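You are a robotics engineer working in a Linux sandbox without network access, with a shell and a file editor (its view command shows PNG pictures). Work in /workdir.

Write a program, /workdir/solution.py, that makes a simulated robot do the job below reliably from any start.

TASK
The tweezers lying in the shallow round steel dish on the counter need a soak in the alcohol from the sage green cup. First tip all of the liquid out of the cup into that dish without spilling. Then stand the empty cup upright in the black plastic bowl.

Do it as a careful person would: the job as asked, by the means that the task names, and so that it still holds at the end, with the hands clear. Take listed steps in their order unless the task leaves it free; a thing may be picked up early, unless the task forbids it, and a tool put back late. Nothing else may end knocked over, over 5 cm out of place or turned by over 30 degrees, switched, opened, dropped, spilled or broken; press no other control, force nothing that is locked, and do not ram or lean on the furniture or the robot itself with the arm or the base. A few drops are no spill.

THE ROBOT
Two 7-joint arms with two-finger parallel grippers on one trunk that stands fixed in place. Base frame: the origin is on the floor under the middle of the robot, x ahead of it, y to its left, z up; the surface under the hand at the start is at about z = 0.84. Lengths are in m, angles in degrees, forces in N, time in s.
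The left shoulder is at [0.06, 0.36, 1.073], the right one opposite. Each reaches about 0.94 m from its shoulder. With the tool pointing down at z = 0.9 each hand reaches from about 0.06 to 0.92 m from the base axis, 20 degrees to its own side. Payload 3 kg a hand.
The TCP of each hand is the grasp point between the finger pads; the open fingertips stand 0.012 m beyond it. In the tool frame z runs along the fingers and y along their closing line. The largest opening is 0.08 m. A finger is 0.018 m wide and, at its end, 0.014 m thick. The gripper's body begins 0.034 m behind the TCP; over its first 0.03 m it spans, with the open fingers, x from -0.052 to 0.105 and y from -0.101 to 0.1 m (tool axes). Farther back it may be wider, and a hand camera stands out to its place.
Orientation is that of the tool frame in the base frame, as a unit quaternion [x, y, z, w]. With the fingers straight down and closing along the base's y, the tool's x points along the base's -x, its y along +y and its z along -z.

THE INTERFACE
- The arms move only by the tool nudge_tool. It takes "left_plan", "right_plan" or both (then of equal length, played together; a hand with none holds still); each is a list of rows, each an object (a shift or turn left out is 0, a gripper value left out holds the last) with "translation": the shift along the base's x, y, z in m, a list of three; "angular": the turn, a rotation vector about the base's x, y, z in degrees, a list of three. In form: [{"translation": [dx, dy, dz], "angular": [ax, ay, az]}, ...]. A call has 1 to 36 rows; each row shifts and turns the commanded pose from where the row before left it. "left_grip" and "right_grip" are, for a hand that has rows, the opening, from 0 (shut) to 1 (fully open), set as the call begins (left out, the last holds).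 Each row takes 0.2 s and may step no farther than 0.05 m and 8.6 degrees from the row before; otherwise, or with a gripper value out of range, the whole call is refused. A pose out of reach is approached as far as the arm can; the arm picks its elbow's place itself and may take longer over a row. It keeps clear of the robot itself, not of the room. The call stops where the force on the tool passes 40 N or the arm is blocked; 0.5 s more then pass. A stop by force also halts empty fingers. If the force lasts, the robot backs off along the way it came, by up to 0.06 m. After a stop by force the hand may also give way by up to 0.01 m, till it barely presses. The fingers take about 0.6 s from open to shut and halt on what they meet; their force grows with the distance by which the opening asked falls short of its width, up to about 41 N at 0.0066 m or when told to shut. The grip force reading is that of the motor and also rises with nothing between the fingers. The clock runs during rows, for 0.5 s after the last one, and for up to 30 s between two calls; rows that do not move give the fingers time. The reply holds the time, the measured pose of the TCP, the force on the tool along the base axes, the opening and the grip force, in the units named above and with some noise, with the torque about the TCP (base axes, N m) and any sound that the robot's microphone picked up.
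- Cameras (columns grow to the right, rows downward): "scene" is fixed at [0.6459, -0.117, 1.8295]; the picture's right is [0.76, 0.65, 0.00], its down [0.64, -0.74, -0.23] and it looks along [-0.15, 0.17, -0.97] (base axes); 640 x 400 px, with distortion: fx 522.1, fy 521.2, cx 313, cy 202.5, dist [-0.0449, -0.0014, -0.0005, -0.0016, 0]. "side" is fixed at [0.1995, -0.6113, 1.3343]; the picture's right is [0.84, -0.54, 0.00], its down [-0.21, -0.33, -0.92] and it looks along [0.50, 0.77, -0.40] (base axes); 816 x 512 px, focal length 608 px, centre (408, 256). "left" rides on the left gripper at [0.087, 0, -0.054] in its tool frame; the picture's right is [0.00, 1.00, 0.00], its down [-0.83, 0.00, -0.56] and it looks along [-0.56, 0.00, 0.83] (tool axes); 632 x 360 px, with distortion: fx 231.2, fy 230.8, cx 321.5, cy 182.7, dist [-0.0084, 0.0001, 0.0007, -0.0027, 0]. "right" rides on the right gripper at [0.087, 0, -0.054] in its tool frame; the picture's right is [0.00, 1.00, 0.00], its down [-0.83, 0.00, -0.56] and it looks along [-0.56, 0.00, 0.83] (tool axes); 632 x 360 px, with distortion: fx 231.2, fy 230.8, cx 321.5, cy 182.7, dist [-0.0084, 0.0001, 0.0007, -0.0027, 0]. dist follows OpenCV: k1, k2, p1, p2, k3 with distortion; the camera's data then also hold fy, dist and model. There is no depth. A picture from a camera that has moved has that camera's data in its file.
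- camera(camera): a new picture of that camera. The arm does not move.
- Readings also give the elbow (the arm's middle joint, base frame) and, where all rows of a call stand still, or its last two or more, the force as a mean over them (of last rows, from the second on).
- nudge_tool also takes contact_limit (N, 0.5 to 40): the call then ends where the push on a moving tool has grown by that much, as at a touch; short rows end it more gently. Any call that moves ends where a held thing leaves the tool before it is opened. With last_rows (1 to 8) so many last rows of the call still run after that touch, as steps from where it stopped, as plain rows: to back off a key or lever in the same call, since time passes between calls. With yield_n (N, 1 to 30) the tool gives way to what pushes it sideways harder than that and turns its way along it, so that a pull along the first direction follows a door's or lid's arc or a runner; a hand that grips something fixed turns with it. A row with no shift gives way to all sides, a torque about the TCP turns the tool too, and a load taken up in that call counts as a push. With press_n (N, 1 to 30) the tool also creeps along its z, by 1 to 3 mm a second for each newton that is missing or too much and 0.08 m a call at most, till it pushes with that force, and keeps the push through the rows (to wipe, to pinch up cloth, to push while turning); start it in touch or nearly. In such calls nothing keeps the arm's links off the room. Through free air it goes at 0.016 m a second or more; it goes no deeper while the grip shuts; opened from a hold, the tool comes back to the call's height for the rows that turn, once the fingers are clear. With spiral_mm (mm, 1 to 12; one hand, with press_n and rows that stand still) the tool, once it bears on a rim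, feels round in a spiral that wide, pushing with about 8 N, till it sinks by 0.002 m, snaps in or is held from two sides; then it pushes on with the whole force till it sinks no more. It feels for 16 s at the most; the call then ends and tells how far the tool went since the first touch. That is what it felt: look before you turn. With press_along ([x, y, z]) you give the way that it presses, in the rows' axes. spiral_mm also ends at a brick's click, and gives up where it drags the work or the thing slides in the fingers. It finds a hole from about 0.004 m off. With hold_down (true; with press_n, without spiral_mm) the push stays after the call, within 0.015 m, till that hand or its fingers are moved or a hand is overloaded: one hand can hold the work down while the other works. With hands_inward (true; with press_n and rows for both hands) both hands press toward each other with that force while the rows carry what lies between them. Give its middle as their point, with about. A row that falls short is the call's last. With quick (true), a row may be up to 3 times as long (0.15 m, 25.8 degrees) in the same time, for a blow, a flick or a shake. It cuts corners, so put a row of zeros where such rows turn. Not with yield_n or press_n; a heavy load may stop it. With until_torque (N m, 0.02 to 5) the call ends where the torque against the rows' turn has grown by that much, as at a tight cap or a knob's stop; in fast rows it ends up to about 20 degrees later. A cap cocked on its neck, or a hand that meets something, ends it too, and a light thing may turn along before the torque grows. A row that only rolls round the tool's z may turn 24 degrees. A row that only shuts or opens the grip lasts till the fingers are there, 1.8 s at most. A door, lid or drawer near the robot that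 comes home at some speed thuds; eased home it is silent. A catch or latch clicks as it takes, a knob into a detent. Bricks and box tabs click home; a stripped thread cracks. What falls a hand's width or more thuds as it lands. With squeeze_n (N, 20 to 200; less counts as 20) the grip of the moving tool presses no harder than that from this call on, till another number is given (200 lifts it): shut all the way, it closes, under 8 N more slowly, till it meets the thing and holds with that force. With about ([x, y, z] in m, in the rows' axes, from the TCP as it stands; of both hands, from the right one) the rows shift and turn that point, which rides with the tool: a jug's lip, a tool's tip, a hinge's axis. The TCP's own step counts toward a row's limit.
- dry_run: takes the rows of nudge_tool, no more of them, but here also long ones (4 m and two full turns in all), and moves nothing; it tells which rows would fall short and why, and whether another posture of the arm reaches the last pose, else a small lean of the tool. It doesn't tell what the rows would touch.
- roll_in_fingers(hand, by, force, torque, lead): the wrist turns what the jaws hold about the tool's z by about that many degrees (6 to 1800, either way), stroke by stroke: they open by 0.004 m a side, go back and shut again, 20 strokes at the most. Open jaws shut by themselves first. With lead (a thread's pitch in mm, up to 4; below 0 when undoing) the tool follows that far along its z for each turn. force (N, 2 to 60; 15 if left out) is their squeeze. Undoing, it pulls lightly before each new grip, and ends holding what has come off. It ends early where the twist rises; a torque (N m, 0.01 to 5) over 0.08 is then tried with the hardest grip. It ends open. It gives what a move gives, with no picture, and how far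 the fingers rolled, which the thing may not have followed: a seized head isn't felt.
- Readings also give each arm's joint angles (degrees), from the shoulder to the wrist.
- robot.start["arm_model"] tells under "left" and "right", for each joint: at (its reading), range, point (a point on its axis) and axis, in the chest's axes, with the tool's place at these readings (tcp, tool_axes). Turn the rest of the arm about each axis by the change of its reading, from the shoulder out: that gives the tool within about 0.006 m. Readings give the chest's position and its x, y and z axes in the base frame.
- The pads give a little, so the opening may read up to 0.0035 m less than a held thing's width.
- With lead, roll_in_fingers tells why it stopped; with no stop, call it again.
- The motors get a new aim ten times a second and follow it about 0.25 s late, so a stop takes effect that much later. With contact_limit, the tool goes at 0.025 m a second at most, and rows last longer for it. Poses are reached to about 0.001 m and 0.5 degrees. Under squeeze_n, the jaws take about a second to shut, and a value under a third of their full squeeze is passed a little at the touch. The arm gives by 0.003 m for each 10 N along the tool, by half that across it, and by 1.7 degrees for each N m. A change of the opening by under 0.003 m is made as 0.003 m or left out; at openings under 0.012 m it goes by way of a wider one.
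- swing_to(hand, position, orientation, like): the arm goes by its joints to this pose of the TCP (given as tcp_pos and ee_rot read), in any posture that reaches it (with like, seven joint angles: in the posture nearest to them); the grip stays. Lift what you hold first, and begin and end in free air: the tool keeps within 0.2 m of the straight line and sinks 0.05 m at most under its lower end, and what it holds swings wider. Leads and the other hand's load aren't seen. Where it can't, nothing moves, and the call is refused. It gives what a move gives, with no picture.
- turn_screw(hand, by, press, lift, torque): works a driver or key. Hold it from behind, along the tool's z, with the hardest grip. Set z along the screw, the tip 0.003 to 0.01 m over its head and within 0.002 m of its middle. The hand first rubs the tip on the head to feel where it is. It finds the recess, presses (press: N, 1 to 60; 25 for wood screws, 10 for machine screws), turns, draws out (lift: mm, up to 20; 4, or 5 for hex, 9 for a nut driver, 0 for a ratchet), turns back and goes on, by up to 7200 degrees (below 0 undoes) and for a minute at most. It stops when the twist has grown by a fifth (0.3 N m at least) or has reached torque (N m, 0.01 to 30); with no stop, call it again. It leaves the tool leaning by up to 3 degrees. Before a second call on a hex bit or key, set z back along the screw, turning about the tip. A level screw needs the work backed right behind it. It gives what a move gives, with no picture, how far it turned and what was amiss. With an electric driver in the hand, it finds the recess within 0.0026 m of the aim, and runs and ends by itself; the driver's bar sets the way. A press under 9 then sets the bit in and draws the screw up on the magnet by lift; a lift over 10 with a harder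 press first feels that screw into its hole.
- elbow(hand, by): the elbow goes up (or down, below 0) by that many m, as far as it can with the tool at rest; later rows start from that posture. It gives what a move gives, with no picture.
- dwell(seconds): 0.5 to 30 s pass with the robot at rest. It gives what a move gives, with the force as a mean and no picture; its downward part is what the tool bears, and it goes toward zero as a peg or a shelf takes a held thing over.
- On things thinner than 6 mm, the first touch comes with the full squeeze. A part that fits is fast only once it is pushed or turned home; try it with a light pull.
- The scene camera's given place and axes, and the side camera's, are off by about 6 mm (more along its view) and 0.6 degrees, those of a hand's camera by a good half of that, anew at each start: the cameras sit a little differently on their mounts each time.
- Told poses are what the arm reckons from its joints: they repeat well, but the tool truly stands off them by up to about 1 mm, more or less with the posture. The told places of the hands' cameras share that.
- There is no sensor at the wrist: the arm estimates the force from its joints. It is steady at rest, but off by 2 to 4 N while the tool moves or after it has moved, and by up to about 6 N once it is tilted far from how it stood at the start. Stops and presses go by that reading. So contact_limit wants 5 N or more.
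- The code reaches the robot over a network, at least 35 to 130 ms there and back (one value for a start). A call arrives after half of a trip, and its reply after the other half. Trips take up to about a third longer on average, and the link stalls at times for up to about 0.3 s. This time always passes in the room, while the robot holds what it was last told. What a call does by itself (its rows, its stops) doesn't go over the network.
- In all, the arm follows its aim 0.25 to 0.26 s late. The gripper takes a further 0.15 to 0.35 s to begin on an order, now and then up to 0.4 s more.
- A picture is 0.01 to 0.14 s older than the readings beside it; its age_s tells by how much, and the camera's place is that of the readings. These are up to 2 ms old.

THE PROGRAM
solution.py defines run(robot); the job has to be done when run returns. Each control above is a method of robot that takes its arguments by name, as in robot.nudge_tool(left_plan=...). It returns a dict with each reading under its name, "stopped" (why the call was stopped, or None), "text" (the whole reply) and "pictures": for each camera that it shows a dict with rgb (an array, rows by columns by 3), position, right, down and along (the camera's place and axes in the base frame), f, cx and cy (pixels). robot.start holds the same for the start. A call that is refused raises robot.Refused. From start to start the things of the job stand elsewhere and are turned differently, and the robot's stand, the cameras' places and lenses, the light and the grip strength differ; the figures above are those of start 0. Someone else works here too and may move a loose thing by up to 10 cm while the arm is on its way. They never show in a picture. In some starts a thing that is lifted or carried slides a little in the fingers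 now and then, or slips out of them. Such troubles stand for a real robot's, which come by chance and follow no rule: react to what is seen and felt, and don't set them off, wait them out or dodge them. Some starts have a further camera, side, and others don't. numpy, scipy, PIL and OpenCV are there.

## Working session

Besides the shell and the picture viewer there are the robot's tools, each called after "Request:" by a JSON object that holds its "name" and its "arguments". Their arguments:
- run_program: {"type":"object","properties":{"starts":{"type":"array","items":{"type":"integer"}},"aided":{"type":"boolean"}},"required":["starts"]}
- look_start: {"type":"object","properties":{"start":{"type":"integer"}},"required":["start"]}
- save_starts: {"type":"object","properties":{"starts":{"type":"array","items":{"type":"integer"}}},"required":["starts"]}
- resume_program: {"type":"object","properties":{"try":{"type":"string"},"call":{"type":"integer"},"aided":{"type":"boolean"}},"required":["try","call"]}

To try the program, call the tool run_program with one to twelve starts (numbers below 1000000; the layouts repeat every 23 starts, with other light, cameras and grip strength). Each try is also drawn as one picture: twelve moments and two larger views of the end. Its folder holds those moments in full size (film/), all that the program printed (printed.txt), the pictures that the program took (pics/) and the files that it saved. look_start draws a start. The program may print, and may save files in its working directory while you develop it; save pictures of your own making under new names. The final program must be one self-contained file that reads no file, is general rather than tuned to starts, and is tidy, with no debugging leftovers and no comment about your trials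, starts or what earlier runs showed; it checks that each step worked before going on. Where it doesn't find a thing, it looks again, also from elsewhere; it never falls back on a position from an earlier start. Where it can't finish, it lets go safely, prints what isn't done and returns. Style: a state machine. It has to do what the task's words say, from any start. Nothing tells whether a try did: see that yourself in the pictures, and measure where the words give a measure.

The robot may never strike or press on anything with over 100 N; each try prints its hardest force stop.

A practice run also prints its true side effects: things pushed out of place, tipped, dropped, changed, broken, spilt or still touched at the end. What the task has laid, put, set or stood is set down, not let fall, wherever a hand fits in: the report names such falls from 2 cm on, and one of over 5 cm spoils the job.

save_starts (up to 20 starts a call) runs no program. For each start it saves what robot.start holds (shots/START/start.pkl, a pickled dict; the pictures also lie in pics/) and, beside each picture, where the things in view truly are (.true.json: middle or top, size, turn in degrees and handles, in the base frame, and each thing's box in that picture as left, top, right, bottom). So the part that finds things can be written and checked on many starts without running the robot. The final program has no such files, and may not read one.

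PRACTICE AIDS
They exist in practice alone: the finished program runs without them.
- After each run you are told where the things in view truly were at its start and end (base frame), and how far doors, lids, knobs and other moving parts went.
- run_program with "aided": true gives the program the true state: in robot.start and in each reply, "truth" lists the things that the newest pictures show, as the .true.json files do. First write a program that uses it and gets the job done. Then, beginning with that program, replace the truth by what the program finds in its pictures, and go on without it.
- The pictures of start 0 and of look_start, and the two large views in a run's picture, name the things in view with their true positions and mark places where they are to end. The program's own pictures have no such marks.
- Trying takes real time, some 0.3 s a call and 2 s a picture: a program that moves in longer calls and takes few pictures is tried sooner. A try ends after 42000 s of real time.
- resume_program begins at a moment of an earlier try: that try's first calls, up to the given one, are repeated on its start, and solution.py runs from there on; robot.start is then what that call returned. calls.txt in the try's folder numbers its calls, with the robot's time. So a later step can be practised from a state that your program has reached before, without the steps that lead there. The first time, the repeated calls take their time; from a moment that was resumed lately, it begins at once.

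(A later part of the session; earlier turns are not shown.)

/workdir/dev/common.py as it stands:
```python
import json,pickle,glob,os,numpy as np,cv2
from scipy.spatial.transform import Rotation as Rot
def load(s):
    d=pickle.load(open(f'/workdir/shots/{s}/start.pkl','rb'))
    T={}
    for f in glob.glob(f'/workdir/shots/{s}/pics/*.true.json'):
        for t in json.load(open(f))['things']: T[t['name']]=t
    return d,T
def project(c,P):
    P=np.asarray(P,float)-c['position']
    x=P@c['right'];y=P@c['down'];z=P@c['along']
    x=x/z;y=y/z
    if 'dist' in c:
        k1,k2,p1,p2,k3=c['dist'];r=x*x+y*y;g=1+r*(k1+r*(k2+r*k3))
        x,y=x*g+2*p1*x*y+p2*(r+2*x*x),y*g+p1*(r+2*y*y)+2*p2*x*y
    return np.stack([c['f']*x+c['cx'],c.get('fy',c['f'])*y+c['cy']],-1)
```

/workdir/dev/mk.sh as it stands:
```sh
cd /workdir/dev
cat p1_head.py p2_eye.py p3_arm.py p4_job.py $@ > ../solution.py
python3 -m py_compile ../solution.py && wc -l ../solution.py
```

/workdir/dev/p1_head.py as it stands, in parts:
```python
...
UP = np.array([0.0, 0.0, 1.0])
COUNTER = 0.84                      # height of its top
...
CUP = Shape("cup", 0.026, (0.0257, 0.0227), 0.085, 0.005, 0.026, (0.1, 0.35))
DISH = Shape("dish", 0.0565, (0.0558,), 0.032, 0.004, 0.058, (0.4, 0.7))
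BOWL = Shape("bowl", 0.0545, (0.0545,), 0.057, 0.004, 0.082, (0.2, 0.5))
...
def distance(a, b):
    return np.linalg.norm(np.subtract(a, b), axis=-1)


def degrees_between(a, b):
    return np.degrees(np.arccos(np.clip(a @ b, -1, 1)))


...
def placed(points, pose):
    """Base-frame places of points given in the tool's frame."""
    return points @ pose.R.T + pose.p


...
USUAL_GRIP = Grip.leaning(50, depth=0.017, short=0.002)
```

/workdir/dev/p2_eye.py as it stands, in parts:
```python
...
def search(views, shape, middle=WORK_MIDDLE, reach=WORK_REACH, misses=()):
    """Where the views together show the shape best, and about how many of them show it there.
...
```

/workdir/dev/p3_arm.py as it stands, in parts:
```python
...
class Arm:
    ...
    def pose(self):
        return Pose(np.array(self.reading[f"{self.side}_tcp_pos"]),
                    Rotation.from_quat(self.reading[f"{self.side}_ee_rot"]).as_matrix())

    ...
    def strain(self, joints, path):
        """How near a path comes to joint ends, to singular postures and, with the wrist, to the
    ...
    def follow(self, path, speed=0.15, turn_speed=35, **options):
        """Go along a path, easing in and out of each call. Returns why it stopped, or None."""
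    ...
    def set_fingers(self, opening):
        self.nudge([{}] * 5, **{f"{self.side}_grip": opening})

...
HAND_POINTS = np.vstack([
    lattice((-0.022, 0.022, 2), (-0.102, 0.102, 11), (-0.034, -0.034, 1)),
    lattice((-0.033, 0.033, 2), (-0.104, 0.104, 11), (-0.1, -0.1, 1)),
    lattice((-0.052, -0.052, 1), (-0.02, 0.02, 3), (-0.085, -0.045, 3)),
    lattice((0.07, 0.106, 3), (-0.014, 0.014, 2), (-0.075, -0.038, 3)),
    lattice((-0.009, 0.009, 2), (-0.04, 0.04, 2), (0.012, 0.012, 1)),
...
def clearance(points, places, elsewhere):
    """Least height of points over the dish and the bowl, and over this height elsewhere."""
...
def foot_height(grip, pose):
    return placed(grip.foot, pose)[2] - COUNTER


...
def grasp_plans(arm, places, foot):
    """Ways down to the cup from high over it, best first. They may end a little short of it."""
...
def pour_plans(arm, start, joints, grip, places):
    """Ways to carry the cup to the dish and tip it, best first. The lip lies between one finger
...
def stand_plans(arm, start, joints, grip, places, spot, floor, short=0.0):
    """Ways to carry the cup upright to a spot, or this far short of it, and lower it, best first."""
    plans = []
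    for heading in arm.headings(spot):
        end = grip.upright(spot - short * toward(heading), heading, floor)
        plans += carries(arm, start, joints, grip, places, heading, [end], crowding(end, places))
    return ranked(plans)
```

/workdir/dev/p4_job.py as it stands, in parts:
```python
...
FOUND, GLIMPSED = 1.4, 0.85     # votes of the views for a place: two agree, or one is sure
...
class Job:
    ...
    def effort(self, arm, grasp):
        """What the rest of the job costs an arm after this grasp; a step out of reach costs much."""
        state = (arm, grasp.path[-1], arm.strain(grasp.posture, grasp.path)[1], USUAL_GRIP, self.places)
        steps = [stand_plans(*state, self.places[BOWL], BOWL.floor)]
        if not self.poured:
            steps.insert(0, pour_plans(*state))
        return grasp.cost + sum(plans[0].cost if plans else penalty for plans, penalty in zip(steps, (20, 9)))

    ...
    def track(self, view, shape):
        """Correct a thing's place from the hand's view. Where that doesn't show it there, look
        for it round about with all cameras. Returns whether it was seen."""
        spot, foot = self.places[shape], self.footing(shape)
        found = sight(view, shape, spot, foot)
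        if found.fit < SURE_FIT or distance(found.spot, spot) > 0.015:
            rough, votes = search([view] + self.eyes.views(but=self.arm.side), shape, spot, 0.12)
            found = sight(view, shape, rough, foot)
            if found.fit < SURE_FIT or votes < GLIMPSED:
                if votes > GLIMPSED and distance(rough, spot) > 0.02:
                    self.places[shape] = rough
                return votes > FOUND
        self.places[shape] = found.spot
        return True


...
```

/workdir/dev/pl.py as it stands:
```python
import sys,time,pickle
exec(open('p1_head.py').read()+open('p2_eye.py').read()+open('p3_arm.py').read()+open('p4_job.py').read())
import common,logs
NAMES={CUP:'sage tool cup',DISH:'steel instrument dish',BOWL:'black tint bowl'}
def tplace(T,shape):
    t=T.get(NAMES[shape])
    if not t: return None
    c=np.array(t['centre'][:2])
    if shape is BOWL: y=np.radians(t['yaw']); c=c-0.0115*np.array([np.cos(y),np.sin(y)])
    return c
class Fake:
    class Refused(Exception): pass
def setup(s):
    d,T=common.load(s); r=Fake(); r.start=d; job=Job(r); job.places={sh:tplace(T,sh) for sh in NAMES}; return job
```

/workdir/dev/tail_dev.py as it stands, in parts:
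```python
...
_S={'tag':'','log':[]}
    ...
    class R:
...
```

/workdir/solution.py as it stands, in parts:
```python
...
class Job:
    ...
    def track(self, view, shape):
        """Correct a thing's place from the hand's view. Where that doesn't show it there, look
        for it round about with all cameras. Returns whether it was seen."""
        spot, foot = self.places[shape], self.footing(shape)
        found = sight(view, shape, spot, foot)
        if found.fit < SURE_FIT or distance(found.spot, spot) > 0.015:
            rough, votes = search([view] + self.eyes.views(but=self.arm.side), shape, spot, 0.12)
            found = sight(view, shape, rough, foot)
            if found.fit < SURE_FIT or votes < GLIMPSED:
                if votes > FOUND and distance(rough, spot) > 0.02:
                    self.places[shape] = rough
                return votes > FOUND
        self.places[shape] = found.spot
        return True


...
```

```bash
cd /workdir/dev; python3 - <<'E'
s=open('p4_job.py').read()
s=s.replace("if votes > FOUND and distance(rough, spot) > 0.02:","if votes > GLIMPSED and distance(rough, spot) > 0.02:")
open('p4_job.py','w').write(s)
E
cat > t4.py <<'E'
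exec(open('pl.py').read())
seed=int(sys.argv[1]); rng=np.random.default_rng(seed); j=setup(0); G=USUAL_GRIP
def floor_clear(path,P): 
    return min(clearance(placed(HAND_POINTS,p),P,0.0) for p in path)
for n in range(int(sys.argv[2])):
    while True:
        P={DISH:np.array([rng.choice([0.75,0.8,0.8,0.85,0.9]),rng.choice([-0.05,0,0.05,0.1,0.15])]),
           CUP:np.array([rng.uniform(0.58,0.97),rng.uniform(-0.08,0.38)]),BOWL:np.array([rng.uniform(0.59,0.82),rng.uniform(-0.38,0.12)])}
        if distance(P[CUP],P[DISH])>0.115 and distance(P[CUP],P[BOWL])>0.13 and distance(P[BOWL],P[DISH])>0.15: break
    j.places=P
    plans={arm:grasp_plans(arm,P,0) for arm in j.arms}
    arms=sorted(filter(plans.get,plans),key=lambda a:j.effort(a,plans[a][0]))
    tag=' '.join('%s %s'%(s.name,P[s].round(2)) for s in P)
    if not arms: print('NOGRASP',tag); continue
    arm=arms[0]; g=plans[arm][0]; _,q=arm.strain(g.posture,g.path); pp=pour_plans(arm,g.path[-1],q,G,P)
    if not pp: print('NOPOUR',arm.side,tag); continue
    pp=pp[0]; _,q=arm.strain(q,pp.way[::3]); st=stand_plans(arm,pp.way[-1],q,G,P,P[BOWL],0.004,0.02)
    low=np.mean([placed(G.points,p)[:,2].min()-COUNTER for p in pp.finish[:20]])
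    print('ok' if st else 'RELAY',arm.side[0],tag,'g %.1f p %.1f st %.1f'%(g.cost,pp.cost,st[0].cost if st else -1),'gclear %d'%(1000*floor_clear(g.path,P)),'lift %d'%(1000*max(foot_height(G,p) for p in pp.way)),'low %d'%(1000*low),flush=True)
E
(timeout 500 python3 t4.py 1 70 > s1.txt 2>&1 &) ; timeout 500 python3 t4.py 2 70 > s2.txt 2>&1; sleep 15; cat s1.txt s2.txt > s.txt; cut -d' ' -f1 s.txt | sort | uniq -c; grep -v '^ok' s.txt | head -20; python3 - <<'E'
import re
for l in open('/workdir/dev/s.txt'):
    m=re.search(r'g (\S+) p (\S+) st (\S+) gclear (\S+) lift (\S+) low (\S+)',l)
    if m:
        g,p,st,c,li,lo=map(float,m.groups())
        if g>2.5 or p>5.5 or c<8 or li>20 or lo>32: print(l.strip())
E
```

```text
      1 NOPOUR
     13 RELAY
    126 ok
RELAY l dish [0.85 0.15] cup [0.6  0.16] bowl [ 0.7  -0.35] g 0.0 p 2.7 st -1.0 gclear 53 lift 12 low 23
RELAY l dish [0.8 0.1] cup [0.84 0.31] bowl [ 0.81 -0.37] g 0.0 p 2.9 st -1.0 gclear 53 lift 12 low 23
RELAY l dish [0.85 0.05] cup [0.96 0.13] bowl [ 0.78 -0.35] g 0.7 p 2.8 st -1.0 gclear 41 lift 12 low 23
RELAY l dish [0.9 0. ] cup [0.95 0.29] bowl [ 0.82 -0.28] g 0.1 p 5.4 st -1.0 gclear 53 lift 12 low 28
RELAY l dish [0.9 0. ] cup [0.97 0.25] bowl [ 0.79 -0.36] g 0.3 p 5.4 st -1.0 gclear 53 lift 12 low 28
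RELAY l dish [0.8  0.05] cup [0.75 0.34] bowl [ 0.79 -0.27] g 0.0 p 2.9 st -1.0 gclear 53 lift 12 low 23
RELAY l dish [0.9  0.05] cup [ 0.59 -0.  ] bowl [ 0.76 -0.34] g 0.0 p 6.6 st -1.0 gclear 53 lift 12 low 28
RELAY l dish [0.8  0.15] cup [0.87 0.3 ] bowl [ 0.8  -0.24] g 0.0 p 2.9 st -1.0 gclear 49 lift 12 low 23
RELAY l dish [ 0.75 -0.05] cup [0.7  0.35] bowl [ 0.77 -0.37] g 0.0 p 3.0 st -1.0 gclear 53 lift 12 low 23
RELAY l dish [0.75 0.15] cup [0.86 0.26] bowl [ 0.81 -0.25] g 0.0 p 2.8 st -1.0 gclear 53 lift 12 low 23
NOPOUR right dish [0.9  0.15] cup [ 0.96 -0.07] bowl [ 0.77 -0.02]
RELAY l dish [0.8 0. ] cup [0.93 0.06] bowl [ 0.81 -0.33] g 0.5 p 2.8 st -1.0 gclear 44 lift 12 low 23
RELAY l dish [0.75 0.1 ] cup [0.87 0.33] bowl [ 0.8  -0.25] g 0.0 p 3.0 st -1.0 gclear 53 lift 12 low 23
RELAY l dish [ 0.8  -0.05] cup [0.84 0.18] bowl [ 0.78 -0.3 ] g 0.0 p 3.3 st -1.0 gclear 53 lift 12 low 23
ok r dish [0.8  0.05] cup [ 0.95 -0.01] bowl [ 0.81 -0.22] g 10.0 p 2.8 st 4.8 gclear 41 lift 12 low 23
ok l dish [0.8 0.1] cup [0.91 0.19] bowl [0.65 0.04] g 0.1 p 4.4 st 4.4 gclear 41 lift 38 low 27
ok l dish [0.8  0.05] cup [0.78 0.27] bowl [0.62 0.03] g 0.0 p 4.7 st 4.4 gclear 53 lift 54 low 23
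ok l dish [0.9 0. ] cup [0.66 0.21] bowl [0.78 0.1 ] g 0.0 p 8.7 st 4.5 gclear 53 lift 12 low 43
ok l dish [ 0.9  -0.05] cup [0.77 0.33] bowl [ 0.69 -0.09] g 0.0 p 12.6 st 4.4 gclear 53 lift 79 low 51
ok l dish [ 0.9  -0.05] cup [0.84 0.34] bowl [0.78 0.06] g 0.0 p 11.9 st 4.4 gclear 53 lift 77 low 51
ok l dish [0.8 0. ] cup [0.73 0.35] bowl [0.64 0.11] g 0.0 p 4.9 st 4.4 gclear 53 lift 54 low 23
ok r dish [ 0.8  -0.05] cup [ 0.95 -0.01] bowl [ 0.71 -0.31] g 10.7 p 2.9 st 4.6 gclear 25 lift 12 low 23
ok r dish [0.9  0.05] cup [0.62 0.21] bowl [ 0.73 -0.36] g 0.0 p 8.3 st 5.5 gclear 53 lift 12 low 33
ok l dish [0.75 0.15] cup [0.96 0.22] bowl [ 0.65 -0.02] g 0.3 p 4.3 st 5.2 gclear 53 lift 12 low 33
ok r dish [ 0.8  -0.05] cup [ 0.94 -0.01] bowl [ 0.76 -0.22] g 6.5 p 2.9 st 4.5 gclear 25 lift 12 low 23
ok l dish [0.9 0.1] cup [0.96 0.27] bowl [ 0.75 -0.02] g 0.2 p 4.7 st 4.4 gclear 53 lift 12 low 42
ok l dish [0.85 0.15] cup [ 0.93 -0.04] bowl [ 0.68 -0.15] g 10.7 p 2.7 st 4.7 gclear 53 lift 12 low 23
ok r dish [0.75 0.15] cup [ 0.92 -0.02] bowl [ 0.77 -0.04] g 2.3 p 4.7 st 4.6 gclear 0 lift 54 low 23
RELAY l dish [0.9  0.05] cup [ 0.59 -0.  ] bowl [ 0.76 -0.34] g 0.0 p 6.6 st -1.0 gclear 53 lift 12 low 28
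ok r dish [0.8  0.05] cup [ 0.92 -0.02] bowl [ 0.69 -0.11] g 0.8 p 4.6 st 4.6 gclear 41 lift 54 low 23
ok l dish [0.8  0.15] cup [0.82 0.3 ] bowl [ 0.7  -0.03] g 0.0 p 4.2 st 4.4 gclear 41 lift 12 low 36
ok r dish [ 0.9  -0.05] cup [0.65 0.2 ] bowl [ 0.62 -0.37] g 0.0 p 5.9 st 5.5 gclear 53 lift 12 low 28
ok l dish [0.85 0.05] cup [0.95 0.27] bowl [ 0.72 -0.07] g 0.1 p 4.4 st 4.5 gclear 53 lift 12 low 46
ok l dish [0.75 0.05] cup [0.96 0.02] bowl [ 0.75 -0.1 ] g 10.5 p 4.2 st 4.8 gclear 53 lift 12 low 41
ok l dish [0.85 0.05] cup [0.7 0.2] bowl [0.66 0.07] g 0.1 p 5.2 st 4.4 gclear 15 lift 54 low 23
ok l dish [0.8 0. ] cup [0.76 0.3 ] bowl [0.62 0.1 ] g 0.0 p 4.8 st 4.4 gclear 53 lift 54 low 23
ok l dish [0.9 0.1] cup [0.63 0.01] bowl [ 0.77 -0.02] g 0.0 p 9.9 st 4.3 gclear 53 lift 79 low 65
ok l dish [ 0.9  -0.05] cup [0.76 0.31] bowl [0.63 0.02] g 0.0 p 8.8 st 4.8 gclear 53 lift 12 low 33
ok l dish [0.85 0.15] cup [0.59 0.11] bowl [ 0.75 -0.01] g 0.0 p 5.1 st 4.6 gclear 53 lift 12 low 44
ok l dish [0.75 0.  ] cup [0.9  0.09] bowl [ 0.64 -0.12] g 0.1 p 4.6 st 4.6 gclear 53 lift 12 low 48
ok r dish [0.8 0.1] cup [ 0.96 -0.04] bowl [ 0.69 -0.04] g 10.0 p 5.5 st 4.5 gclear 53 lift 62 low 25
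ok l dish [ 0.9  -0.05] cup [0.76 0.34] bowl [ 0.62 -0.3 ] g 0.0 p 8.8 st 4.7 gclear 53 lift 12 low 33
```

```bash
cd /workdir/dev; cat > tail_drop.py <<'E'

# ---- dev: force a relay, or open the fingers at an awkward moment
_CASES={(0.633,0.121):('relay',0),(0.761,0.196):('relay',0),(0.657,0.153):('bowl',1.0),(0.695,0.173):('bowl',0.85),(0.72,0.336):('bowl',0.7),
        (0.667,0.039):('back',0.0),(0.836,0.124):('back',0.4),(0.938,0.221):('back',0.7),(0.605,-0.006):('bowl',0.93),(0.588,0.299):('back',0.2)}
_D={}
_effort0=Job.effort
def _effort(self,arm,grasp):
    if not _D:
        _D['case']=_CASES[min(_CASES,key=lambda c:distance(c,self.places[CUP]))]; _D['on']=True; print(_D['case'],end=' ')
    return _effort0(self,arm,grasp)-(100 if _D['case'][0]=='relay' and not self.tips and arm.side=='left' else 0)
Job.effort=_effort
_go0=Job.go
def _go(self,path,**o):
    kind,share=_D['case']; arm=self.arm
    hit=_D['on'] and (kind=='back' and _S['tag']=='pour' and self.tips or kind=='bowl' and _S['tag']=='to_bowl' and path[-1] is self.plan.way[-1])
    if hit:
        _D['on']=False; n=int(share*len(path))
        if n: arm.follow(path[:n],**o)
        print('{drop at foot %d mm, tilt %d}'%(1000*foot_height(arm.grip,arm.pose),degrees_between(arm.pose.R@arm.grip.axis,UP)),end=' ')
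        arm.set_fingers(0.8); arm.set_fingers(0); path=[arm.pose]
    return _go0(self,path,**o)
Job.go=_go
E
sh mk.sh tail_dev.py tail_drop.py
```

```text
1109 ../solution.py
```

Request:
{"name": "run_program", "arguments": {"starts": [17,21,0,3,11,9,2,6,7,16]}}

```text
start 17: the program ran to its end; ended at 64 s after 40 calls; force stops 0; side effects: none; picture: runs/023_start17/film.png
truly, at the start (base frame, m): sage tool cup middle [0.633, 0.121, 0.882], turned 27.0 degrees; steel instrument dish middle [0.8, 0.05, 0.856], turned 0.0 degrees; black tint bowl middle [0.715, -0.297, 0.868], turned -130.0 degrees; nail drill switch middle [0.873, -0.258, 0.865], slid to 0.0 (shut 0.0, open 0.012)
truly, at the end (base frame, m): sage tool cup middle [0.723, -0.289, 0.886], turned -14.0 degrees; steel instrument dish middle [0.8, 0.05, 0.856], turned 0.0 degrees; black tint bowl middle [0.715, -0.297, 0.868], turned -130.0 degrees; nail drill switch middle [0.873, -0.258, 0.865], slid to 0.0 (shut 0.0, open 0.012); cordless nail drill middle [0.905, -0.264, 0.851], turned -100.0 degrees; gold bangle middle [0.88, -0.48, 0.843], turned 0.0 degrees; honey wax cartridge middle [1.04, -0.26, 0.908], turned -90.0 degrees; new brush head middle [0.973, -0.49, 0.894], turned -90.0 degrees; worn brush head middle [0.988, -0.56, 1.039], turned -90.0 degrees; cleaner start key middle [1.026, -0.416, 0.882], slid to -0.0 (shut 0.0, open 0.002); brush head stand middle [0.975, -0.49, 0.854], turned -90.0 degrees; ultrasonic cleaner lid middle [1.107, -0.38, 0.951], turned to -0.0 degrees (shut 0.0, open 100.0); steel tweezers middle [0.8, 0.048, 0.848], turned 0.0 degrees; electric toothbrush middle [0.99, -0.56, 0.926], turned -90.0 degrees; rose wax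 cartridge middle [1.1, -0.26, 0.908], turned -90.0 degrees; sprung leg of the tweezers middle [0.798, 0.053, 0.848], turned to 0.0 degrees (shut 0.0, open 5.0)
truly, parts that move: nail drill switch slides from 0 (shut) to 12 (open) mm: 0 at the start, 0 to 0 on the way, 0 at the end; sprung leg of the tweezers turns from 0 (shut) to 5 (open) degrees: 0 at the start, 0 to 0 on the way, 0 at the end; wax heater switch slides from 0 (shut) to 12 (open) mm: 0 at the start, 0 to 0 on the way, 0 at the end; one-minute key slides from 0 (shut) to 2 (open) mm: -0 at the start, -0 to -0 on the way, -0 at the end; half-minute key slides from 0 (shut) to 2 (open) mm: -0 at the start, -0 to -0 on the way, -0 at the end; cleaner start key slides from 0 (shut) to 2 (open) mm: -0 at the start, -0 to -0 on the way, -0 at the end; ultrasonic cleaner lid turns from 0 (shut) to 100 (open) degrees: -0 at the start, -0 to -0 on the way, -0 at the end
>survey 0l [cup 3.7] [dish 3.8] [bowl 3.9] >reach 0l ('relay', 0) >descend 8l >grasp 16l >to_dish 18l >pour 25l >inspect 42l >to_bowl 42l >stand 50l >check 64l Done: the liquid is in the dish and the empty cup stands in the bowl.

start 21: the program ran to its end; ended at 423 s after 660 calls; force stops 0; side effects: none; picture: runs/023_start21/film.png
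truly, at the start (base frame, m): sage tool cup middle [0.761, 0.196, 0.882], turned 128.0 degrees; steel instrument dish middle [0.8, 0.0, 0.856], turned 0.0 degrees; black tint bowl middle [0.658, -0.342, 0.868], turned 98.0 degrees; nail drill switch middle [0.873, -0.308, 0.865], slid to 0.0 (shut 0.0, open 0.012)
truly, at the end (base frame, m): sage tool cup middle [0.731, -0.04, 0.882], turned 127.0 degrees; steel instrument dish middle [0.797, 0.02, 0.856], turned -9.0 degrees; black tint bowl middle [0.658, -0.342, 0.868], turned 98.0 degrees; steel tweezers middle [0.797, 0.014, 0.848], turned -9.0 degrees; sprung leg of the tweezers middle [0.795, 0.019, 0.848], turned to 0.0 degrees (shut 0.0, open 5.0); nail drill switch middle [0.873, -0.308, 0.865], slid to 0.0 (shut 0.0, open 0.012); cordless nail drill middle [0.905, -0.314, 0.851], turned -100.0 degrees; big kabuki brush middle [0.892, 0.278, 0.853], turned -90.0 degrees
truly, parts that move: nail drill switch slides from 0 (shut) to 12 (open) mm: 0 at the start, 0 to 0 on the way, 0 at the end; sprung leg of the tweezers turns from 0 (shut) to 5 (open) degrees: 0 at the start, 0 to 0 on the way, 0 at the end; half-minute key slides from 0 (shut) to 2 (open) mm: -0 at the start, -0 to -0 on the way, -0 at the end; one-minute key slides from 0 (shut) to 2 (open) mm: -0 at the start, -0 to -0 on the way, -0 at the end; top counter drawer slides from 0 (shut) to 380 (open) mm: 0 at the start, 0 to 0 on the way, 0 at the end; hair dryer switch slides from 0 (shut) to 24 (open) mm: -0 at the start, -0 to -0 on the way, -0 at the end; wax heater switch slides from 0 (shut) to 12 (open) mm: 0 at the start, 0 to 0 on the way, 0 at the end
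come to stand
>set_aside 336l SET_ASIDE: the cup didn't come to stand
>set_aside 340l SET_ASIDE: the cup didn't come to stand
>set_aside 344l [grip ([1.0, -2.0, 2.0], 0)] SET_ASIDE: the cup didn't come to stand
>set_aside 348l [grip ([1.0, -1.0, 3.0], 0)] [grip ([1.0, -2.0, 3.0], 0)] [grip ([1.0, -1.0, 2.0], 0)] SET_ASIDE: the cup didn't come to stand
>set_aside 352l [grip ([1.0, -2.0, 2.0], 0)] [grip ([1.0, -1.0, 2.0], 0)] [grip ([1.0, -1.0, 2.0], 0)] SET_ASIDE: the cup didn't come to stand
>set_aside 356l [grip ([1.0, -1.0, 2.0], 0)] [grip ([1.0, -1.0, 2.0], 0)] [grip ([1.0, -1.0, 2.0], 0)] SET_ASIDE: the cup didn't come to stand
>set_aside 360l [grip ([1.0, -1.0, 3.0], 0)] [grip ([1.0, -2.0, 2.0], 0)] SET_ASIDE: the cup didn't come to stand
>set_aside 364l [grip ([1.0, -2.0, 2.0], 0)] [grip ([1.0, -2.0, 2.0], 0)] SET_ASIDE: the cup didn't come to stand
>set_aside 367l [grip ([1.0, -1.0, 2.0], 0)] [grip ([1.0, -2.0, 3.0], 0)] [grip ([1.0, 1.0, 4.0], 0)] SET_ASIDE: the cup didn't come to stand
>set_aside 371l [grip ([1.0, -2.0, 3.0], 0)] SET_ASIDE: the cup didn't come to stand
>set_aside 375l [grip ([1.0, -1.0, 3.0], 0)] SET_ASIDE: the cup didn't come to stand
>set_aside 379l [grip ([1.0, -2.0, 2.0], 0)] [grip ([1.0, -2.0, 2.0], 0)] SET_ASIDE: the cup didn't come to stand
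>set_aside 383l [grip ([1.0, -2.0, 2.0], 0)] [grip ([1.0, -2.0, 2.0], 0)] SET_ASIDE: the cup didn't come to stand
>set_aside 387l [grip ([1.0, -2.0, 2.0], 0)] [grip ([1.0, -2.0, 2.0], 0)] [grip ([1.0, -2.0, 2.0], 0)] SET_ASIDE: the cup didn't come to stand
>set_aside 391l [grip ([1.0, -2.0, 2.0], 0)] [grip ([1.0, -1.0, 2.0], 0)] [grip ([1.0, -1.0, 3.0], 0)] [grip ([1.0, -2.0, 2.0], 0)] SET_ASIDE: the cup didn't come to stand
>set_aside 395l [grip ([1.0, -2.0, 2.0], 0)] [grip ([1.0, -2.0, 3.0], 0)] [grip ([1.0, -2.0, 2.0], 0)] SET_ASIDE: the cup didn't come to stand
>set_aside 399l [grip ([1.0, -1.0, 2.0], 0)] [grip ([1.0, -1.0, 3.0], 0)] [grip ([1.0, 2.0, 3.0], 0)] SET_ASIDE: the cup didn't come to stand
>set_aside 403l [grip ([1.0, 2.0, 3.0], 0)] [grip ([1.0, -2.0, 2.0], 0)] [grip ([1.0, -1.0, 3.0], 0)] SET_ASIDE: the cup didn't come to stand
>set_aside 407l [grip ([1.0, -1.0, 2.0], 0)] [grip ([1.0, -1.0, 3.0], 0)] SET_ASIDE: the cup didn't come to stand
>set_aside 411l [grip ([1.0, -2.0, 3.0], 0)] [grip ([1.0, -2.0, 2.0], 0)] [grip ([1.0, -2.0, 2.0], 0)] [grip ([1.0, -1.0, 3.0], 0)] Not done: the liquid hasn't been tipped into the dish.
Not done: the cup hasn't been stood in the bowl.

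start 0: the program ran to its end; ended at 92 s after 69 calls; force stops 0; side effects: none; picture: runs/023_start0/film.png
truly, at the start (base frame, m): sage tool cup middle [0.657, 0.153, 0.882], turned 169.0 degrees; steel instrument dish middle [0.8, 0.05, 0.856], turned 0.0 degrees; black tint bowl middle [0.61, -0.197, 0.868], turned 3.0 degrees; nail drill switch middle [0.873, -0.258, 0.865], slid to 0.0 (shut 0.0, open 0.012)
truly, at the end (base frame, m): sage tool cup middle [0.6, -0.197, 0.886], turned 141.0 degrees; steel instrument dish middle [0.8, 0.05, 0.856], turned 0.0 degrees; black tint bowl middle [0.612, -0.198, 0.868], turned 1.0 degrees; nail drill switch middle [0.873, -0.258, 0.865], slid to 0.0 (shut 0.0, open 0.012); cordless nail drill middle [0.905, -0.264, 0.851], turned -100.0 degrees; steel tweezers middle [0.8, 0.048, 0.848], turned 0.0 degrees; sprung leg of the tweezers middle [0.798, 0.053, 0.848], turned to 0.0 degrees (shut 0.0, open 5.0)
truly, parts that move: nail drill switch slides from 0 (shut) to 12 (open) mm: 0 at the start, 0 to 0 on the way, 0 at the end; sprung leg of the tweezers turns from 0 (shut) to 5 (open) degrees: 0 at the start, 0 to 0 on the way, 0 at the end; top counter drawer slides from 0 (shut) to 380 (open) mm: 0 at the start, 0 to 0 on the way, 0 at the end; one-minute key slides from 0 (shut) to 2 (open) mm: -0 at the start, -0 to -0 on the way, -0 at the end; wax heater switch slides from 0 (shut) to 12 (open) mm: 0 at the start, 0 to 0 on the way, 0 at the end; half-minute key slides from 0 (shut) to 2 (open) mm: -0 at the start, -0 to -0 on the way, -0 at the end
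>survey 0l [cup 3.2] [dish 3.6] [bowl 2.8] >reach 0l ('bowl', 1.0) >descend 8l >grasp 16l >to_dish 18l >pour 27l >inspect 45l >to_bowl 45l {drop at foot 79 mm, tilt 0} TO_BOWL: the cup has slipped out of the fingers
>recover 58l >survey 62l [cup 3.7] >reach 62l >descend 65l >grasp 72l [grip ([1.0, -1.0, -3.0], 0)] >inspect 75l >to_bowl 75l >stand 78l >check 92l Done: the liquid is in the dish and the empty cup stands in the bowl.

start 3: the program ran to its end; ended at 90 s after 61 calls; force stops 0; side effects: tint bowl was pushed out of place; picture: runs/023_start3/film.png
truly, at the start (base frame, m): sage tool cup middle [0.695, 0.173, 0.882], turned -76.0 degrees; steel instrument dish middle [0.85, 0.05, 0.856], turned 0.0 degrees; black tint bowl middle [0.715, -0.154, 0.868], turned -57.0 degrees
truly, at the end (base frame, m): sage tool cup middle [0.709, -0.15, 0.886], turned -159.0 degrees; steel instrument dish middle [0.85, 0.05, 0.856], turned 0.0 degrees; black tint bowl middle [0.708, -0.162, 0.868], turned -95.0 degrees; nail drill switch middle [0.923, -0.258, 0.865], slid to 0.0 (shut 0.0, open 0.012); steel tweezers middle [0.85, 0.048, 0.848], turned 0.0 degrees; sprung leg of the tweezers middle [0.848, 0.053, 0.848], turned to 0.0 degrees (shut 0.0, open 5.0); cordless nail drill middle [0.955, -0.264, 0.851], turned -100.0 degrees; honey wax cartridge middle [1.09, -0.26, 0.908], turned -90.0 degrees
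truly, parts that move: sprung leg of the tweezers turns from 0 (shut) to 5 (open) degrees: 0 at the start, 0 to 0 on the way, 0 at the end; top counter drawer slides from 0 (shut) to 380 (open) mm: 0 at the start, 0 to 0 on the way, 0 at the end; nail drill switch slides from 0 (shut) to 12 (open) mm: 0 at the start, 0 to 0 on the way, 0 at the end; one-minute key slides from 0 (shut) to 2 (open) mm: -0 at the start, -0 to -0 on the way, -0 at the end; wax heater switch slides from 0 (shut) to 12 (open) mm: 0 at the start, 0 to 0 on the way, 0 at the end; half-minute key slides from 0 (shut) to 2 (open) mm: -0 at the start, -0 to -0 on the way, -0 at the end; cleaner start key slides from 0 (shut) to 2 (open) mm: -0 at the start, -0 to -0 on the way, -0 at the end
>survey 0l [cup 3.8] [dish 3.9] [bowl 3.4] >reach 0l ('bowl', 0.85) >descend 9l >grasp 16l >to_dish 18l >pour 26l >inspect 44l >to_bowl 44l {drop at foot 79 mm, tilt 0} TO_BOWL: the cup has slipped out of the fingers
>recover 54l >survey 58l [cup 2.9] >reach 58l >descend 64r >grasp 72r >inspect 74r >to_bowl 74r >stand 77r >check 90r Done: the liquid is in the dish and the empty cup stands in the bowl.

start 11: the program ran to its end; ended at 109 s after 77 calls; force stops 0; side effects: tint bowl tipped; tool cup tipped; tint bowl was pushed out of place; tool cup was dropped, not set down; picture: runs/023_start11/film.png
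truly, at the start (base frame, m): sage tool cup middle [0.72, 0.336, 0.882], turned 143.0 degrees; steel instrument dish middle [0.8, 0.05, 0.856], turned 0.0 degrees; black tint bowl middle [0.675, -0.216, 0.868], turned -148.0 degrees
truly, at the end (base frame, m): sage tool cup middle [1.037, -0.03, 0.865], turned -166.0 degrees; steel instrument dish middle [0.8, 0.05, 0.856], turned 0.0 degrees; black tint bowl middle [0.716, -0.175, 0.897], turned -162.0 degrees; steel tweezers middle [0.8, 0.048, 0.848], turned 0.0 degrees; cordless nail drill middle [0.905, -0.264, 0.851], turned -100.0 degrees; sprung leg of the tweezers middle [0.798, 0.053, 0.848], turned to 0.0 degrees (shut 0.0, open 5.0); honey wax cartridge middle [1.04, -0.26, 0.908], turned -90.0 degrees; wax heater switch middle [1.075, -0.135, 0.867], slid to 0.0 (shut 0.0, open 0.012); rose wax cartridge middle [1.1, -0.26, 0.908], turned -90.0 degrees; lilac wax heater middle [1.115, -0.155, 0.893], turned -90.0 degrees; nail swatch plate middle [1.093, 0.001, 0.848], turned -82.0 degrees; one-minute key middle [1.117, 0.141, 0.936], slid to -0.0 (shut 0.0, open 0.002); ultrasonic cleaner lid middle [1.107, -0.38, 0.951], turned to -0.0 degrees (shut 0.0, open 100.0); nail gel pot lid middle [1.16, 0.0, 0.86], turned -90.0 degrees
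truly, parts that move: sprung leg of the tweezers turns from 0 (shut) to 5 (open) degrees: 0 at the start, 0 to 0 on the way, 0 at the end; hair dryer switch slides from 0 (shut) to 24 (open) mm: -0 at the start, -0 to -0 on the way, -0 at the end; top counter drawer slides from 0 (shut) to 380 (open) mm: 0 at the start, 0 to 0 on the way, 0 at the end; half-minute key slides from 0 (shut) to 2 (open) mm: -0 at the start, -0 to -0 on the way, -0 at the end; one-minute key slides from 0 (shut) to 2 (open) mm: -0 at the start, -0 to -0 on the way, -0 at the end; nail drill switch slides from 0 (shut) to 12 (open) mm: 0 at the start, 0 to 0 on the way, 0 at the end; cleaner start key slides from 0 (shut) to 2 (open) mm: -0 at the start, -0 to -0 on the way, -0 at the end; wax heater switch slides from 0 (shut) to 12 (open) mm: 0 at the start, 0 to 0 on the way, 0 at the end
>survey 0l [cup 3.8] [dish 3.4] [bowl 2.9] >reach 0l ('bowl', 0.7) >descend 9l >grasp 16l >to_dish 19l [grip ([2.0, 1.0, -0.0], 1)] [grip ([2.0, 1.0, -2.0], 0)] [grip ([2.0, 1.0, -2.0], 1)] >pour 34l >inspect 52l [grip ([2.0, 1.0, -1.0], 0)] >to_bowl 52l [grip ([2.0, 1.0, -1.0], 0)] {drop at foot 78 mm, tilt 0} TO_BOWL: the cup has slipped out of the fingers
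>recover 63l >survey 68l [cup 0.2] [cup 0.2] [cup 0.2] [cup 0.1] [cup 0.3] [cup 0.1] SURVEY: not found: cup
Not done: the cup hasn't been stood in the bowl.

start 9: the program ran to its end; ended at 92 s after 75 calls; force stops 0; side effects: tool cup tipped; picture: runs/023_start9/film.png
truly, at the start (base frame, m): sage tool cup middle [0.605, -0.006, 0.882], turned -167.0 degrees; steel instrument dish middle [0.8, 0.0, 0.856], turned 0.0 degrees; black tint bowl middle [0.639, -0.262, 0.868], turned -68.0 degrees
truly, at the end (base frame, m): sage tool cup middle [0.628, -0.242, 0.89], turned -162.0 degrees; steel instrument dish middle [0.8, 0.0, 0.856], turned 0.0 degrees; black tint bowl middle [0.628, -0.249, 0.868], turned -65.0 degrees; steel tweezers middle [0.8, -0.002, 0.848], turned 0.0 degrees; sprung leg of the tweezers middle [0.798, 0.003, 0.848], turned to 0.0 degrees (shut 0.0, open 5.0); nail drill switch middle [0.873, -0.308, 0.865], slid to 0.0 (shut 0.0, open 0.012); cordless nail drill middle [0.905, -0.314, 0.851], turned -100.0 degrees; wax heater switch middle [1.075, -0.185, 0.867], slid to 0.0 (shut 0.0, open 0.012); honey wax cartridge middle [1.04, -0.31, 0.908], turned -90.0 degrees; one-minute key middle [1.117, 0.091, 0.936], slid to -0.0 (shut 0.0, open 0.002); nail swatch plate middle [1.085, -0.051, 0.848], turned -84.0 degrees; lilac wax heater middle [1.115, -0.205, 0.893], turned -90.0 degrees; rose wax cartridge middle [1.1, -0.31, 0.908], turned -90.0 degrees; nail gel pot lid middle [1.16, -0.05, 0.86], turned -90.0 degrees; half-minute key middle [1.117, 0.159, 0.936], slid to -0.0 (shut 0.0, open 0.002); pink nail gel pot middle [1.16, -0.05, 0.85], turned -90.0 degrees
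truly, parts that move: sprung leg of the tweezers turns from 0 (shut) to 5 (open) degrees: 0 at the start, 0 to 0 on the way, 0 at the end; nail drill switch slides from 0 (shut) to 12 (open) mm: 0 at the start, 0 to 0 on the way, 0 at the end; wax heater switch slides from 0 (shut) to 12 (open) mm: 0 at the start, 0 to 0 on the way, 0 at the end; one-minute key slides from 0 (shut) to 2 (open) mm: -0 at the start, -0 to -0 on the way, -0 at the end; half-minute key slides from 0 (shut) to 2 (open) mm: -0 at the start, -0 to -0 on the way, -0 at the end
>survey 0l [cup 4.0] [dish 3.0] [bowl 3.3] >reach 0l ('bowl', 0.93) >descend 8l >grasp 15l >to_dish 17l >pour 24l >inspect 42l >to_bowl 42l {drop at foot 79 mm, tilt 0} TO_BOWL: the cup has slipped out of the fingers
>recover 54l >survey 59l [cup 0.5] [cup 0.4] [cup 0.4] [cup 0.8] [cup 0.4] [cup 0.4] SURVEY: not found: cup
Not done: the cup hasn't been stood in the bowl.

start 2: the program ran to its end; ended at 88 s after 59 calls; force stops 0; side effects: tool cup tipped; tool cup was dropped, not set down; picture: runs/023_start2/film.png
truly, at the start (base frame, m): sage tool cup middle [0.667, 0.039, 0.882], turned 146.0 degrees; steel instrument dish middle [0.85, 0.05, 0.856], turned 0.0 degrees; black tint bowl middle [0.751, -0.16, 0.868], turned 31.0 degrees; sprung leg of the tweezers middle [0.848, 0.053, 0.848], turned to 0.0 degrees (shut 0.0, open 5.0); steel tweezers middle [0.85, 0.048, 0.848], turned 0.0 degrees
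truly, at the end (base frame, m): sage tool cup middle [1.09, 0.112, 0.866], turned 12.0 degrees; steel instrument dish middle [0.85, 0.05, 0.856], turned 0.0 degrees; black tint bowl middle [0.751, -0.16, 0.868], turned 31.0 degrees; nail drill switch middle [0.923, -0.258, 0.865], slid to 0.0 (shut 0.0, open 0.012); steel tweezers middle [0.853, 0.048, 0.848], turned 1.0 degrees; sprung leg of the tweezers middle [0.85, 0.052, 0.848], turned to 0.0 degrees (shut 0.0, open 5.0); cordless nail drill middle [0.955, -0.264, 0.851], turned -100.0 degrees; honey wax cartridge middle [1.09, -0.26, 0.908], turned -90.0 degrees; wax heater switch middle [1.125, -0.135, 0.867], slid to 0.0 (shut 0.0, open 0.012); rose wax cartridge middle [1.15, -0.26, 0.908], turned -90.0 degrees; lilac wax heater middle [1.165, -0.155, 0.893], turned -90.0 degrees; nail swatch plate middle [1.135, -0.001, 0.848], turned -84.0 degrees
truly, parts that move: sprung leg of the tweezers turns from 0 (shut) to 5 (open) degrees: 0 at the start, 0 to 0 on the way, 0 at the end; nail drill switch slides from 0 (shut) to 12 (open) mm: 0 at the start, 0 to 0 on the way, 0 at the end; wax heater switch slides from 0 (shut) to 12 (open) mm: 0 at the start, 0 to 0 on the way, 0 at the end; one-minute key slides from 0 (shut) to 2 (open) mm: -0 at the start, -0 to -0 on the way, -0 at the end; half-minute key slides from 0 (shut) to 2 (open) mm: -0 at the start, -0 to -0 on the way, -0 at the end
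>survey 0l [cup 4.0] [dish 3.9] [bowl 3.5] >reach 0l ('back', 0.0) >descend 9l >grasp 16l >to_dish 19l >pour 23l {drop at foot 137 mm, tilt 109} POUR: the cup has slipped out of the fingers
>recover 40l >survey 45l [cup 0.0] [cup 0.2] [cup 0.0] [cup 0.1] [cup 0.0] [cup 0.1] SURVEY: not found: cup
Not done: the liquid hasn't been tipped into the dish.
Not done: the cup hasn't been stood in the bowl.

start 6: the program ran to its end; ended at 100 s after 70 calls; force stops 0; side effects: tool cup tipped; picture: runs/023_start6/film.png
truly, at the start (base frame, m): sage tool cup middle [0.836, 0.124, 0.882], turned 66.0 degrees; steel instrument dish middle [0.8, 0.0, 0.856], turned 0.0 degrees; black tint bowl middle [0.605, -0.15, 0.868], turned -81.0 degrees
truly, at the end (base frame, m): sage tool cup middle [0.832, -0.079, 0.866], turned -56.0 degrees; steel instrument dish middle [0.8, 0.0, 0.856], turned 0.0 degrees; black tint bowl middle [0.605, -0.15, 0.868], turned -81.0 degrees; steel tweezers middle [0.8, -0.002, 0.848], turned 0.0 degrees; sprung leg of the tweezers middle [0.797, 0.003, 0.848], turned to 0.0 degrees (shut 0.0, open 5.0); nail drill switch middle [0.873, -0.308, 0.865], slid to 0.0 (shut 0.0, open 0.012); cordless nail drill middle [0.905, -0.314, 0.851], turned -100.0 degrees; wax heater switch middle [1.075, -0.185, 0.867], slid to 0.0 (shut 0.0, open 0.012); honey wax cartridge middle [1.04, -0.31, 0.908], turned -90.0 degrees; nail swatch plate middle [1.085, -0.051, 0.848], turned -84.0 degrees; one-minute key middle [1.117, 0.091, 0.936], slid to -0.0 (shut 0.0, open 0.002); lilac wax heater middle [1.115, -0.205, 0.893], turned -90.0 degrees; rose wax cartridge middle [1.1, -0.31, 0.908], turned -90.0 degrees; nail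 gel pot lid middle [1.16, -0.05, 0.86], turned -90.0 degrees; half-minute key middle [1.117, 0.159, 0.936], slid to -0.0 (shut 0.0, open 0.002); pink nail gel pot middle [1.16, -0.05, 0.85], turned -90.0 degrees
truly, parts that move: sprung leg of the tweezers turns from 0 (shut) to 5 (open) degrees: 0 at the start, 0 to 0 on the way, 0 at the end; half-minute key slides from 0 (shut) to 2 (open) mm: -0 at the start, -0 to -0 on the way, -0 at the end; one-minute key slides from 0 (shut) to 2 (open) mm: -0 at the start, -0 to -0 on the way, -0 at the end; wax heater switch slides from 0 (shut) to 12 (open) mm: 0 at the start, 0 to 0 on the way, 0 at the end; top counter drawer slides from 0 (shut) to 380 (open) mm: 0 at the start, 0 to 0 on the way, 0 at the end; nail drill switch slides from 0 (shut) to 12 (open) mm: 0 at the start, 0 to 0 on the way, 0 at the end
>survey 0l [cup 4.0] [dish 4.0] [bowl 3.6] >reach 0l ('back', 0.4) >descend 10l >grasp 18l >to_dish 20l >pour 32l {drop at foot 51 mm, tilt 70} POUR: the cup has slipped out of the fingers
>recover 52l >survey 58l [cup 0.0] [cup 0.0] [cup 0.0] [cup 0.4] [cup 0.4] [cup 0.3] SURVEY: not found: cup
Not done: the liquid hasn't been tipped into the dish.
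Not done: the cup hasn't been stood in the bowl.

start 7: the program ran to its end; ended at 162 s after 138 calls; force stops 0; side effects: tool cup tipped; tool cup was dropped, not set down; picture: runs/023_start7/film.png
truly, at the start (base frame, m): sage tool cup middle [0.938, 0.221, 0.882], turned -91.0 degrees; steel instrument dish middle [0.85, 0.05, 0.856], turned 0.0 degrees; black tint bowl middle [0.708, -0.105, 0.868], turned 118.0 degrees
truly, at the end (base frame, m): sage tool cup middle [0.691, 0.027, 0.866], turned -147.0 degrees; steel instrument dish middle [0.85, 0.05, 0.856], turned 0.0 degrees; black tint bowl middle [0.708, -0.105, 0.868], turned 118.0 degrees; nail drill switch middle [0.923, -0.258, 0.865], slid to 0.0 (shut 0.0, open 0.012); steel tweezers middle [0.85, 0.048, 0.848], turned 0.0 degrees; sprung leg of the tweezers middle [0.848, 0.053, 0.848], turned to 0.0 degrees (shut 0.0, open 5.0); cordless nail drill middle [0.955, -0.264, 0.851], turned -100.0 degrees; honey wax cartridge middle [1.09, -0.26, 0.908], turned -90.0 degrees; wax heater switch middle [1.125, -0.135, 0.867], slid to 0.0 (shut 0.0, open 0.012); rose wax cartridge middle [1.15, -0.26, 0.908], turned -90.0 degrees; lilac wax heater middle [1.165, -0.155, 0.893], turned -90.0 degrees; nail swatch plate middle [1.135, -0.001, 0.848], turned -84.0 degrees
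truly, parts that move: half-minute key slides from 0 (shut) to 2 (open) mm: -0 at the start, -0 to -0 on the way, -0 at the end; one-minute key slides from 0 (shut) to 2 (open) mm: -0 at the start, -0 to -0 on the way, -0 at the end; sprung leg of the tweezers turns from 0 (shut) to 5 (open) degrees: 0 at the start, 0 to 0 on the way, 0 at the end; wax heater switch slides from 0 (shut) to 12 (open) mm: 0 at the start, 0 to 0 on the way, 0 at the end; top counter drawer slides from 0 (shut) to 380 (open) mm: 0 at the start, 0 to 0 on the way, 0 at the end; nail drill switch slides from 0 (shut) to 12 (open) mm: 0 at the start, 0 to 0 on the way, 0 at the end
>survey 0l [cup 2.9] [dish 3.8] [bowl 3.7] >reach 0l ('back', 0.7) >descend 9l >grasp 19l >to_dish 22l [grip ([3.0, -1.0, -14.0], 0)] >to_dish 27l TO_DISH: the cup doesn't sit firmly in the fingers
>set_aside 27l >reach 37l >descend 40l >grasp 47l >to_dish 49l >pour 57l {drop at foot 27 mm, tilt 35} POUR: the cup has slipped out of the fingers
>recover 78l >survey 84l [cup 3.0] >reach 84l >descend 88l >grasp 96l >inspect 99l >to_bowl 99l TO_BOWL: the cup has slipped out of the fingers
>recover 105l >survey 110l [cup 0.8] [cup 1.5] >reach 114l >descend 118l DESCEND: the cup isn't where it was
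>recover 118l >survey 121l [cup 0.0] [cup 0.5] [cup 0.2] [cup 0.6] [cup 0.0] [cup 0.5] SURVEY: not found: cup
Not done: the cup hasn't been stood in the bowl.

start 16: the program ran to its end; ended at 141 s after 99 calls; force stops 0; side effects: tool cup tipped; tool cup was dropped, not set down; picture: runs/023_start16/film.png
truly, at the start (base frame, m): sage tool cup middle [0.588, 0.299, 0.882], turned 22.0 degrees; steel instrument dish middle [0.8, 0.05, 0.856], turned 0.0 degrees; black tint bowl middle [0.627, -0.294, 0.868], turned 85.0 degrees; nail drill switch middle [0.873, -0.258, 0.865], slid to 0.0 (shut 0.0, open 0.012); cordless nail drill middle [0.905, -0.264, 0.851], turned -100.0 degrees
truly, at the end (base frame, m): sage tool cup middle [1.038, 0.138, 0.866], turned -151.0 degrees; steel instrument dish middle [0.8, 0.05, 0.856], turned 0.0 degrees; black tint bowl middle [0.627, -0.294, 0.868], turned 85.0 degrees; nail drill switch middle [0.873, -0.258, 0.865], slid to 0.0 (shut 0.0, open 0.012); steel tweezers middle [0.8, 0.048, 0.848], turned 0.0 degrees; cordless nail drill middle [0.905, -0.264, 0.851], turned -100.0 degrees; sprung leg of the tweezers middle [0.798, 0.053, 0.848], turned to 0.0 degrees (shut 0.0, open 5.0); honey wax cartridge middle [1.04, -0.26, 0.908], turned -90.0 degrees; wax heater switch middle [1.075, -0.135, 0.867], slid to 0.0 (shut 0.0, open 0.012); rose wax cartridge middle [1.1, -0.26, 0.908], turned -90.0 degrees; lilac wax heater middle [1.115, -0.155, 0.893], turned -90.0 degrees; nail swatch plate middle [1.085, -0.001, 0.848], turned -84.0 degrees; one-minute key middle [1.117, 0.141, 0.936], slid to -0.0 (shut 0.0, open 0.002); ultrasonic cleaner lid middle [1.107, -0.38, 0.951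], turned to -0.0 degrees (shut 0.0, open 100.0); nail gel pot lid middle [1.16, 0.0, 0.86], turned -90.0 degrees
truly, parts that move: nail drill switch slides from 0 (shut) to 12 (open) mm: 0 at the start, 0 to 0 on the way, 0 at the end; sprung leg of the tweezers turns from 0 (shut) to 5 (open) degrees: 0 at the start, 0 to 0 on the way, 0 at the end; one-minute key slides from 0 (shut) to 2 (open) mm: -0 at the start, -0 to -0 on the way, -0 at the end; wax heater switch slides from 0 (shut) to 12 (open) mm: 0 at the start, 0 to 0 on the way, 0 at the end; half-minute key slides from 0 (shut) to 2 (open) mm: -0 at the start, -0 to -0 on the way, -0 at the end; ultrasonic cleaner lid turns from 0 (shut) to 100 (open) degrees: -0 at the start, -0 to -0 on the way, -0 at the end
>survey 0l [cup 3.0] [dish 4.0] [bowl 2.7] >reach 0l ('back', 0.2) >descend 9l >grasp 16l >to_dish 18l [grip ([-1.0, -1.0, -13.0], 1)] >to_dish 23l TO_DISH: the cup doesn't sit firmly in the fingers
>set_aside 23l >reach 32l >descend 35l >grasp 42l >to_dish 44l [grip ([0.0, -1.0, -13.0], 1)] >to_dish 49l TO_DISH: the cup doesn't sit firmly in the fingers
>set_aside 49l >reach 58l >descend 66r >grasp 73r >to_dish 75r >pour 79r {drop at foot 93 mm, tilt 95} POUR: the cup has slipped out of the fingers
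>recover 96r >survey 102r [cup 0.1] [cup 0.4] [cup 0.2] [cup 0.1] [cup 0.0] [cup 0.2] SURVEY: not found: cup
Not done: the liquid hasn't been tipped into the dish.
Not done: the cup hasn't been stood in the bowl.
```

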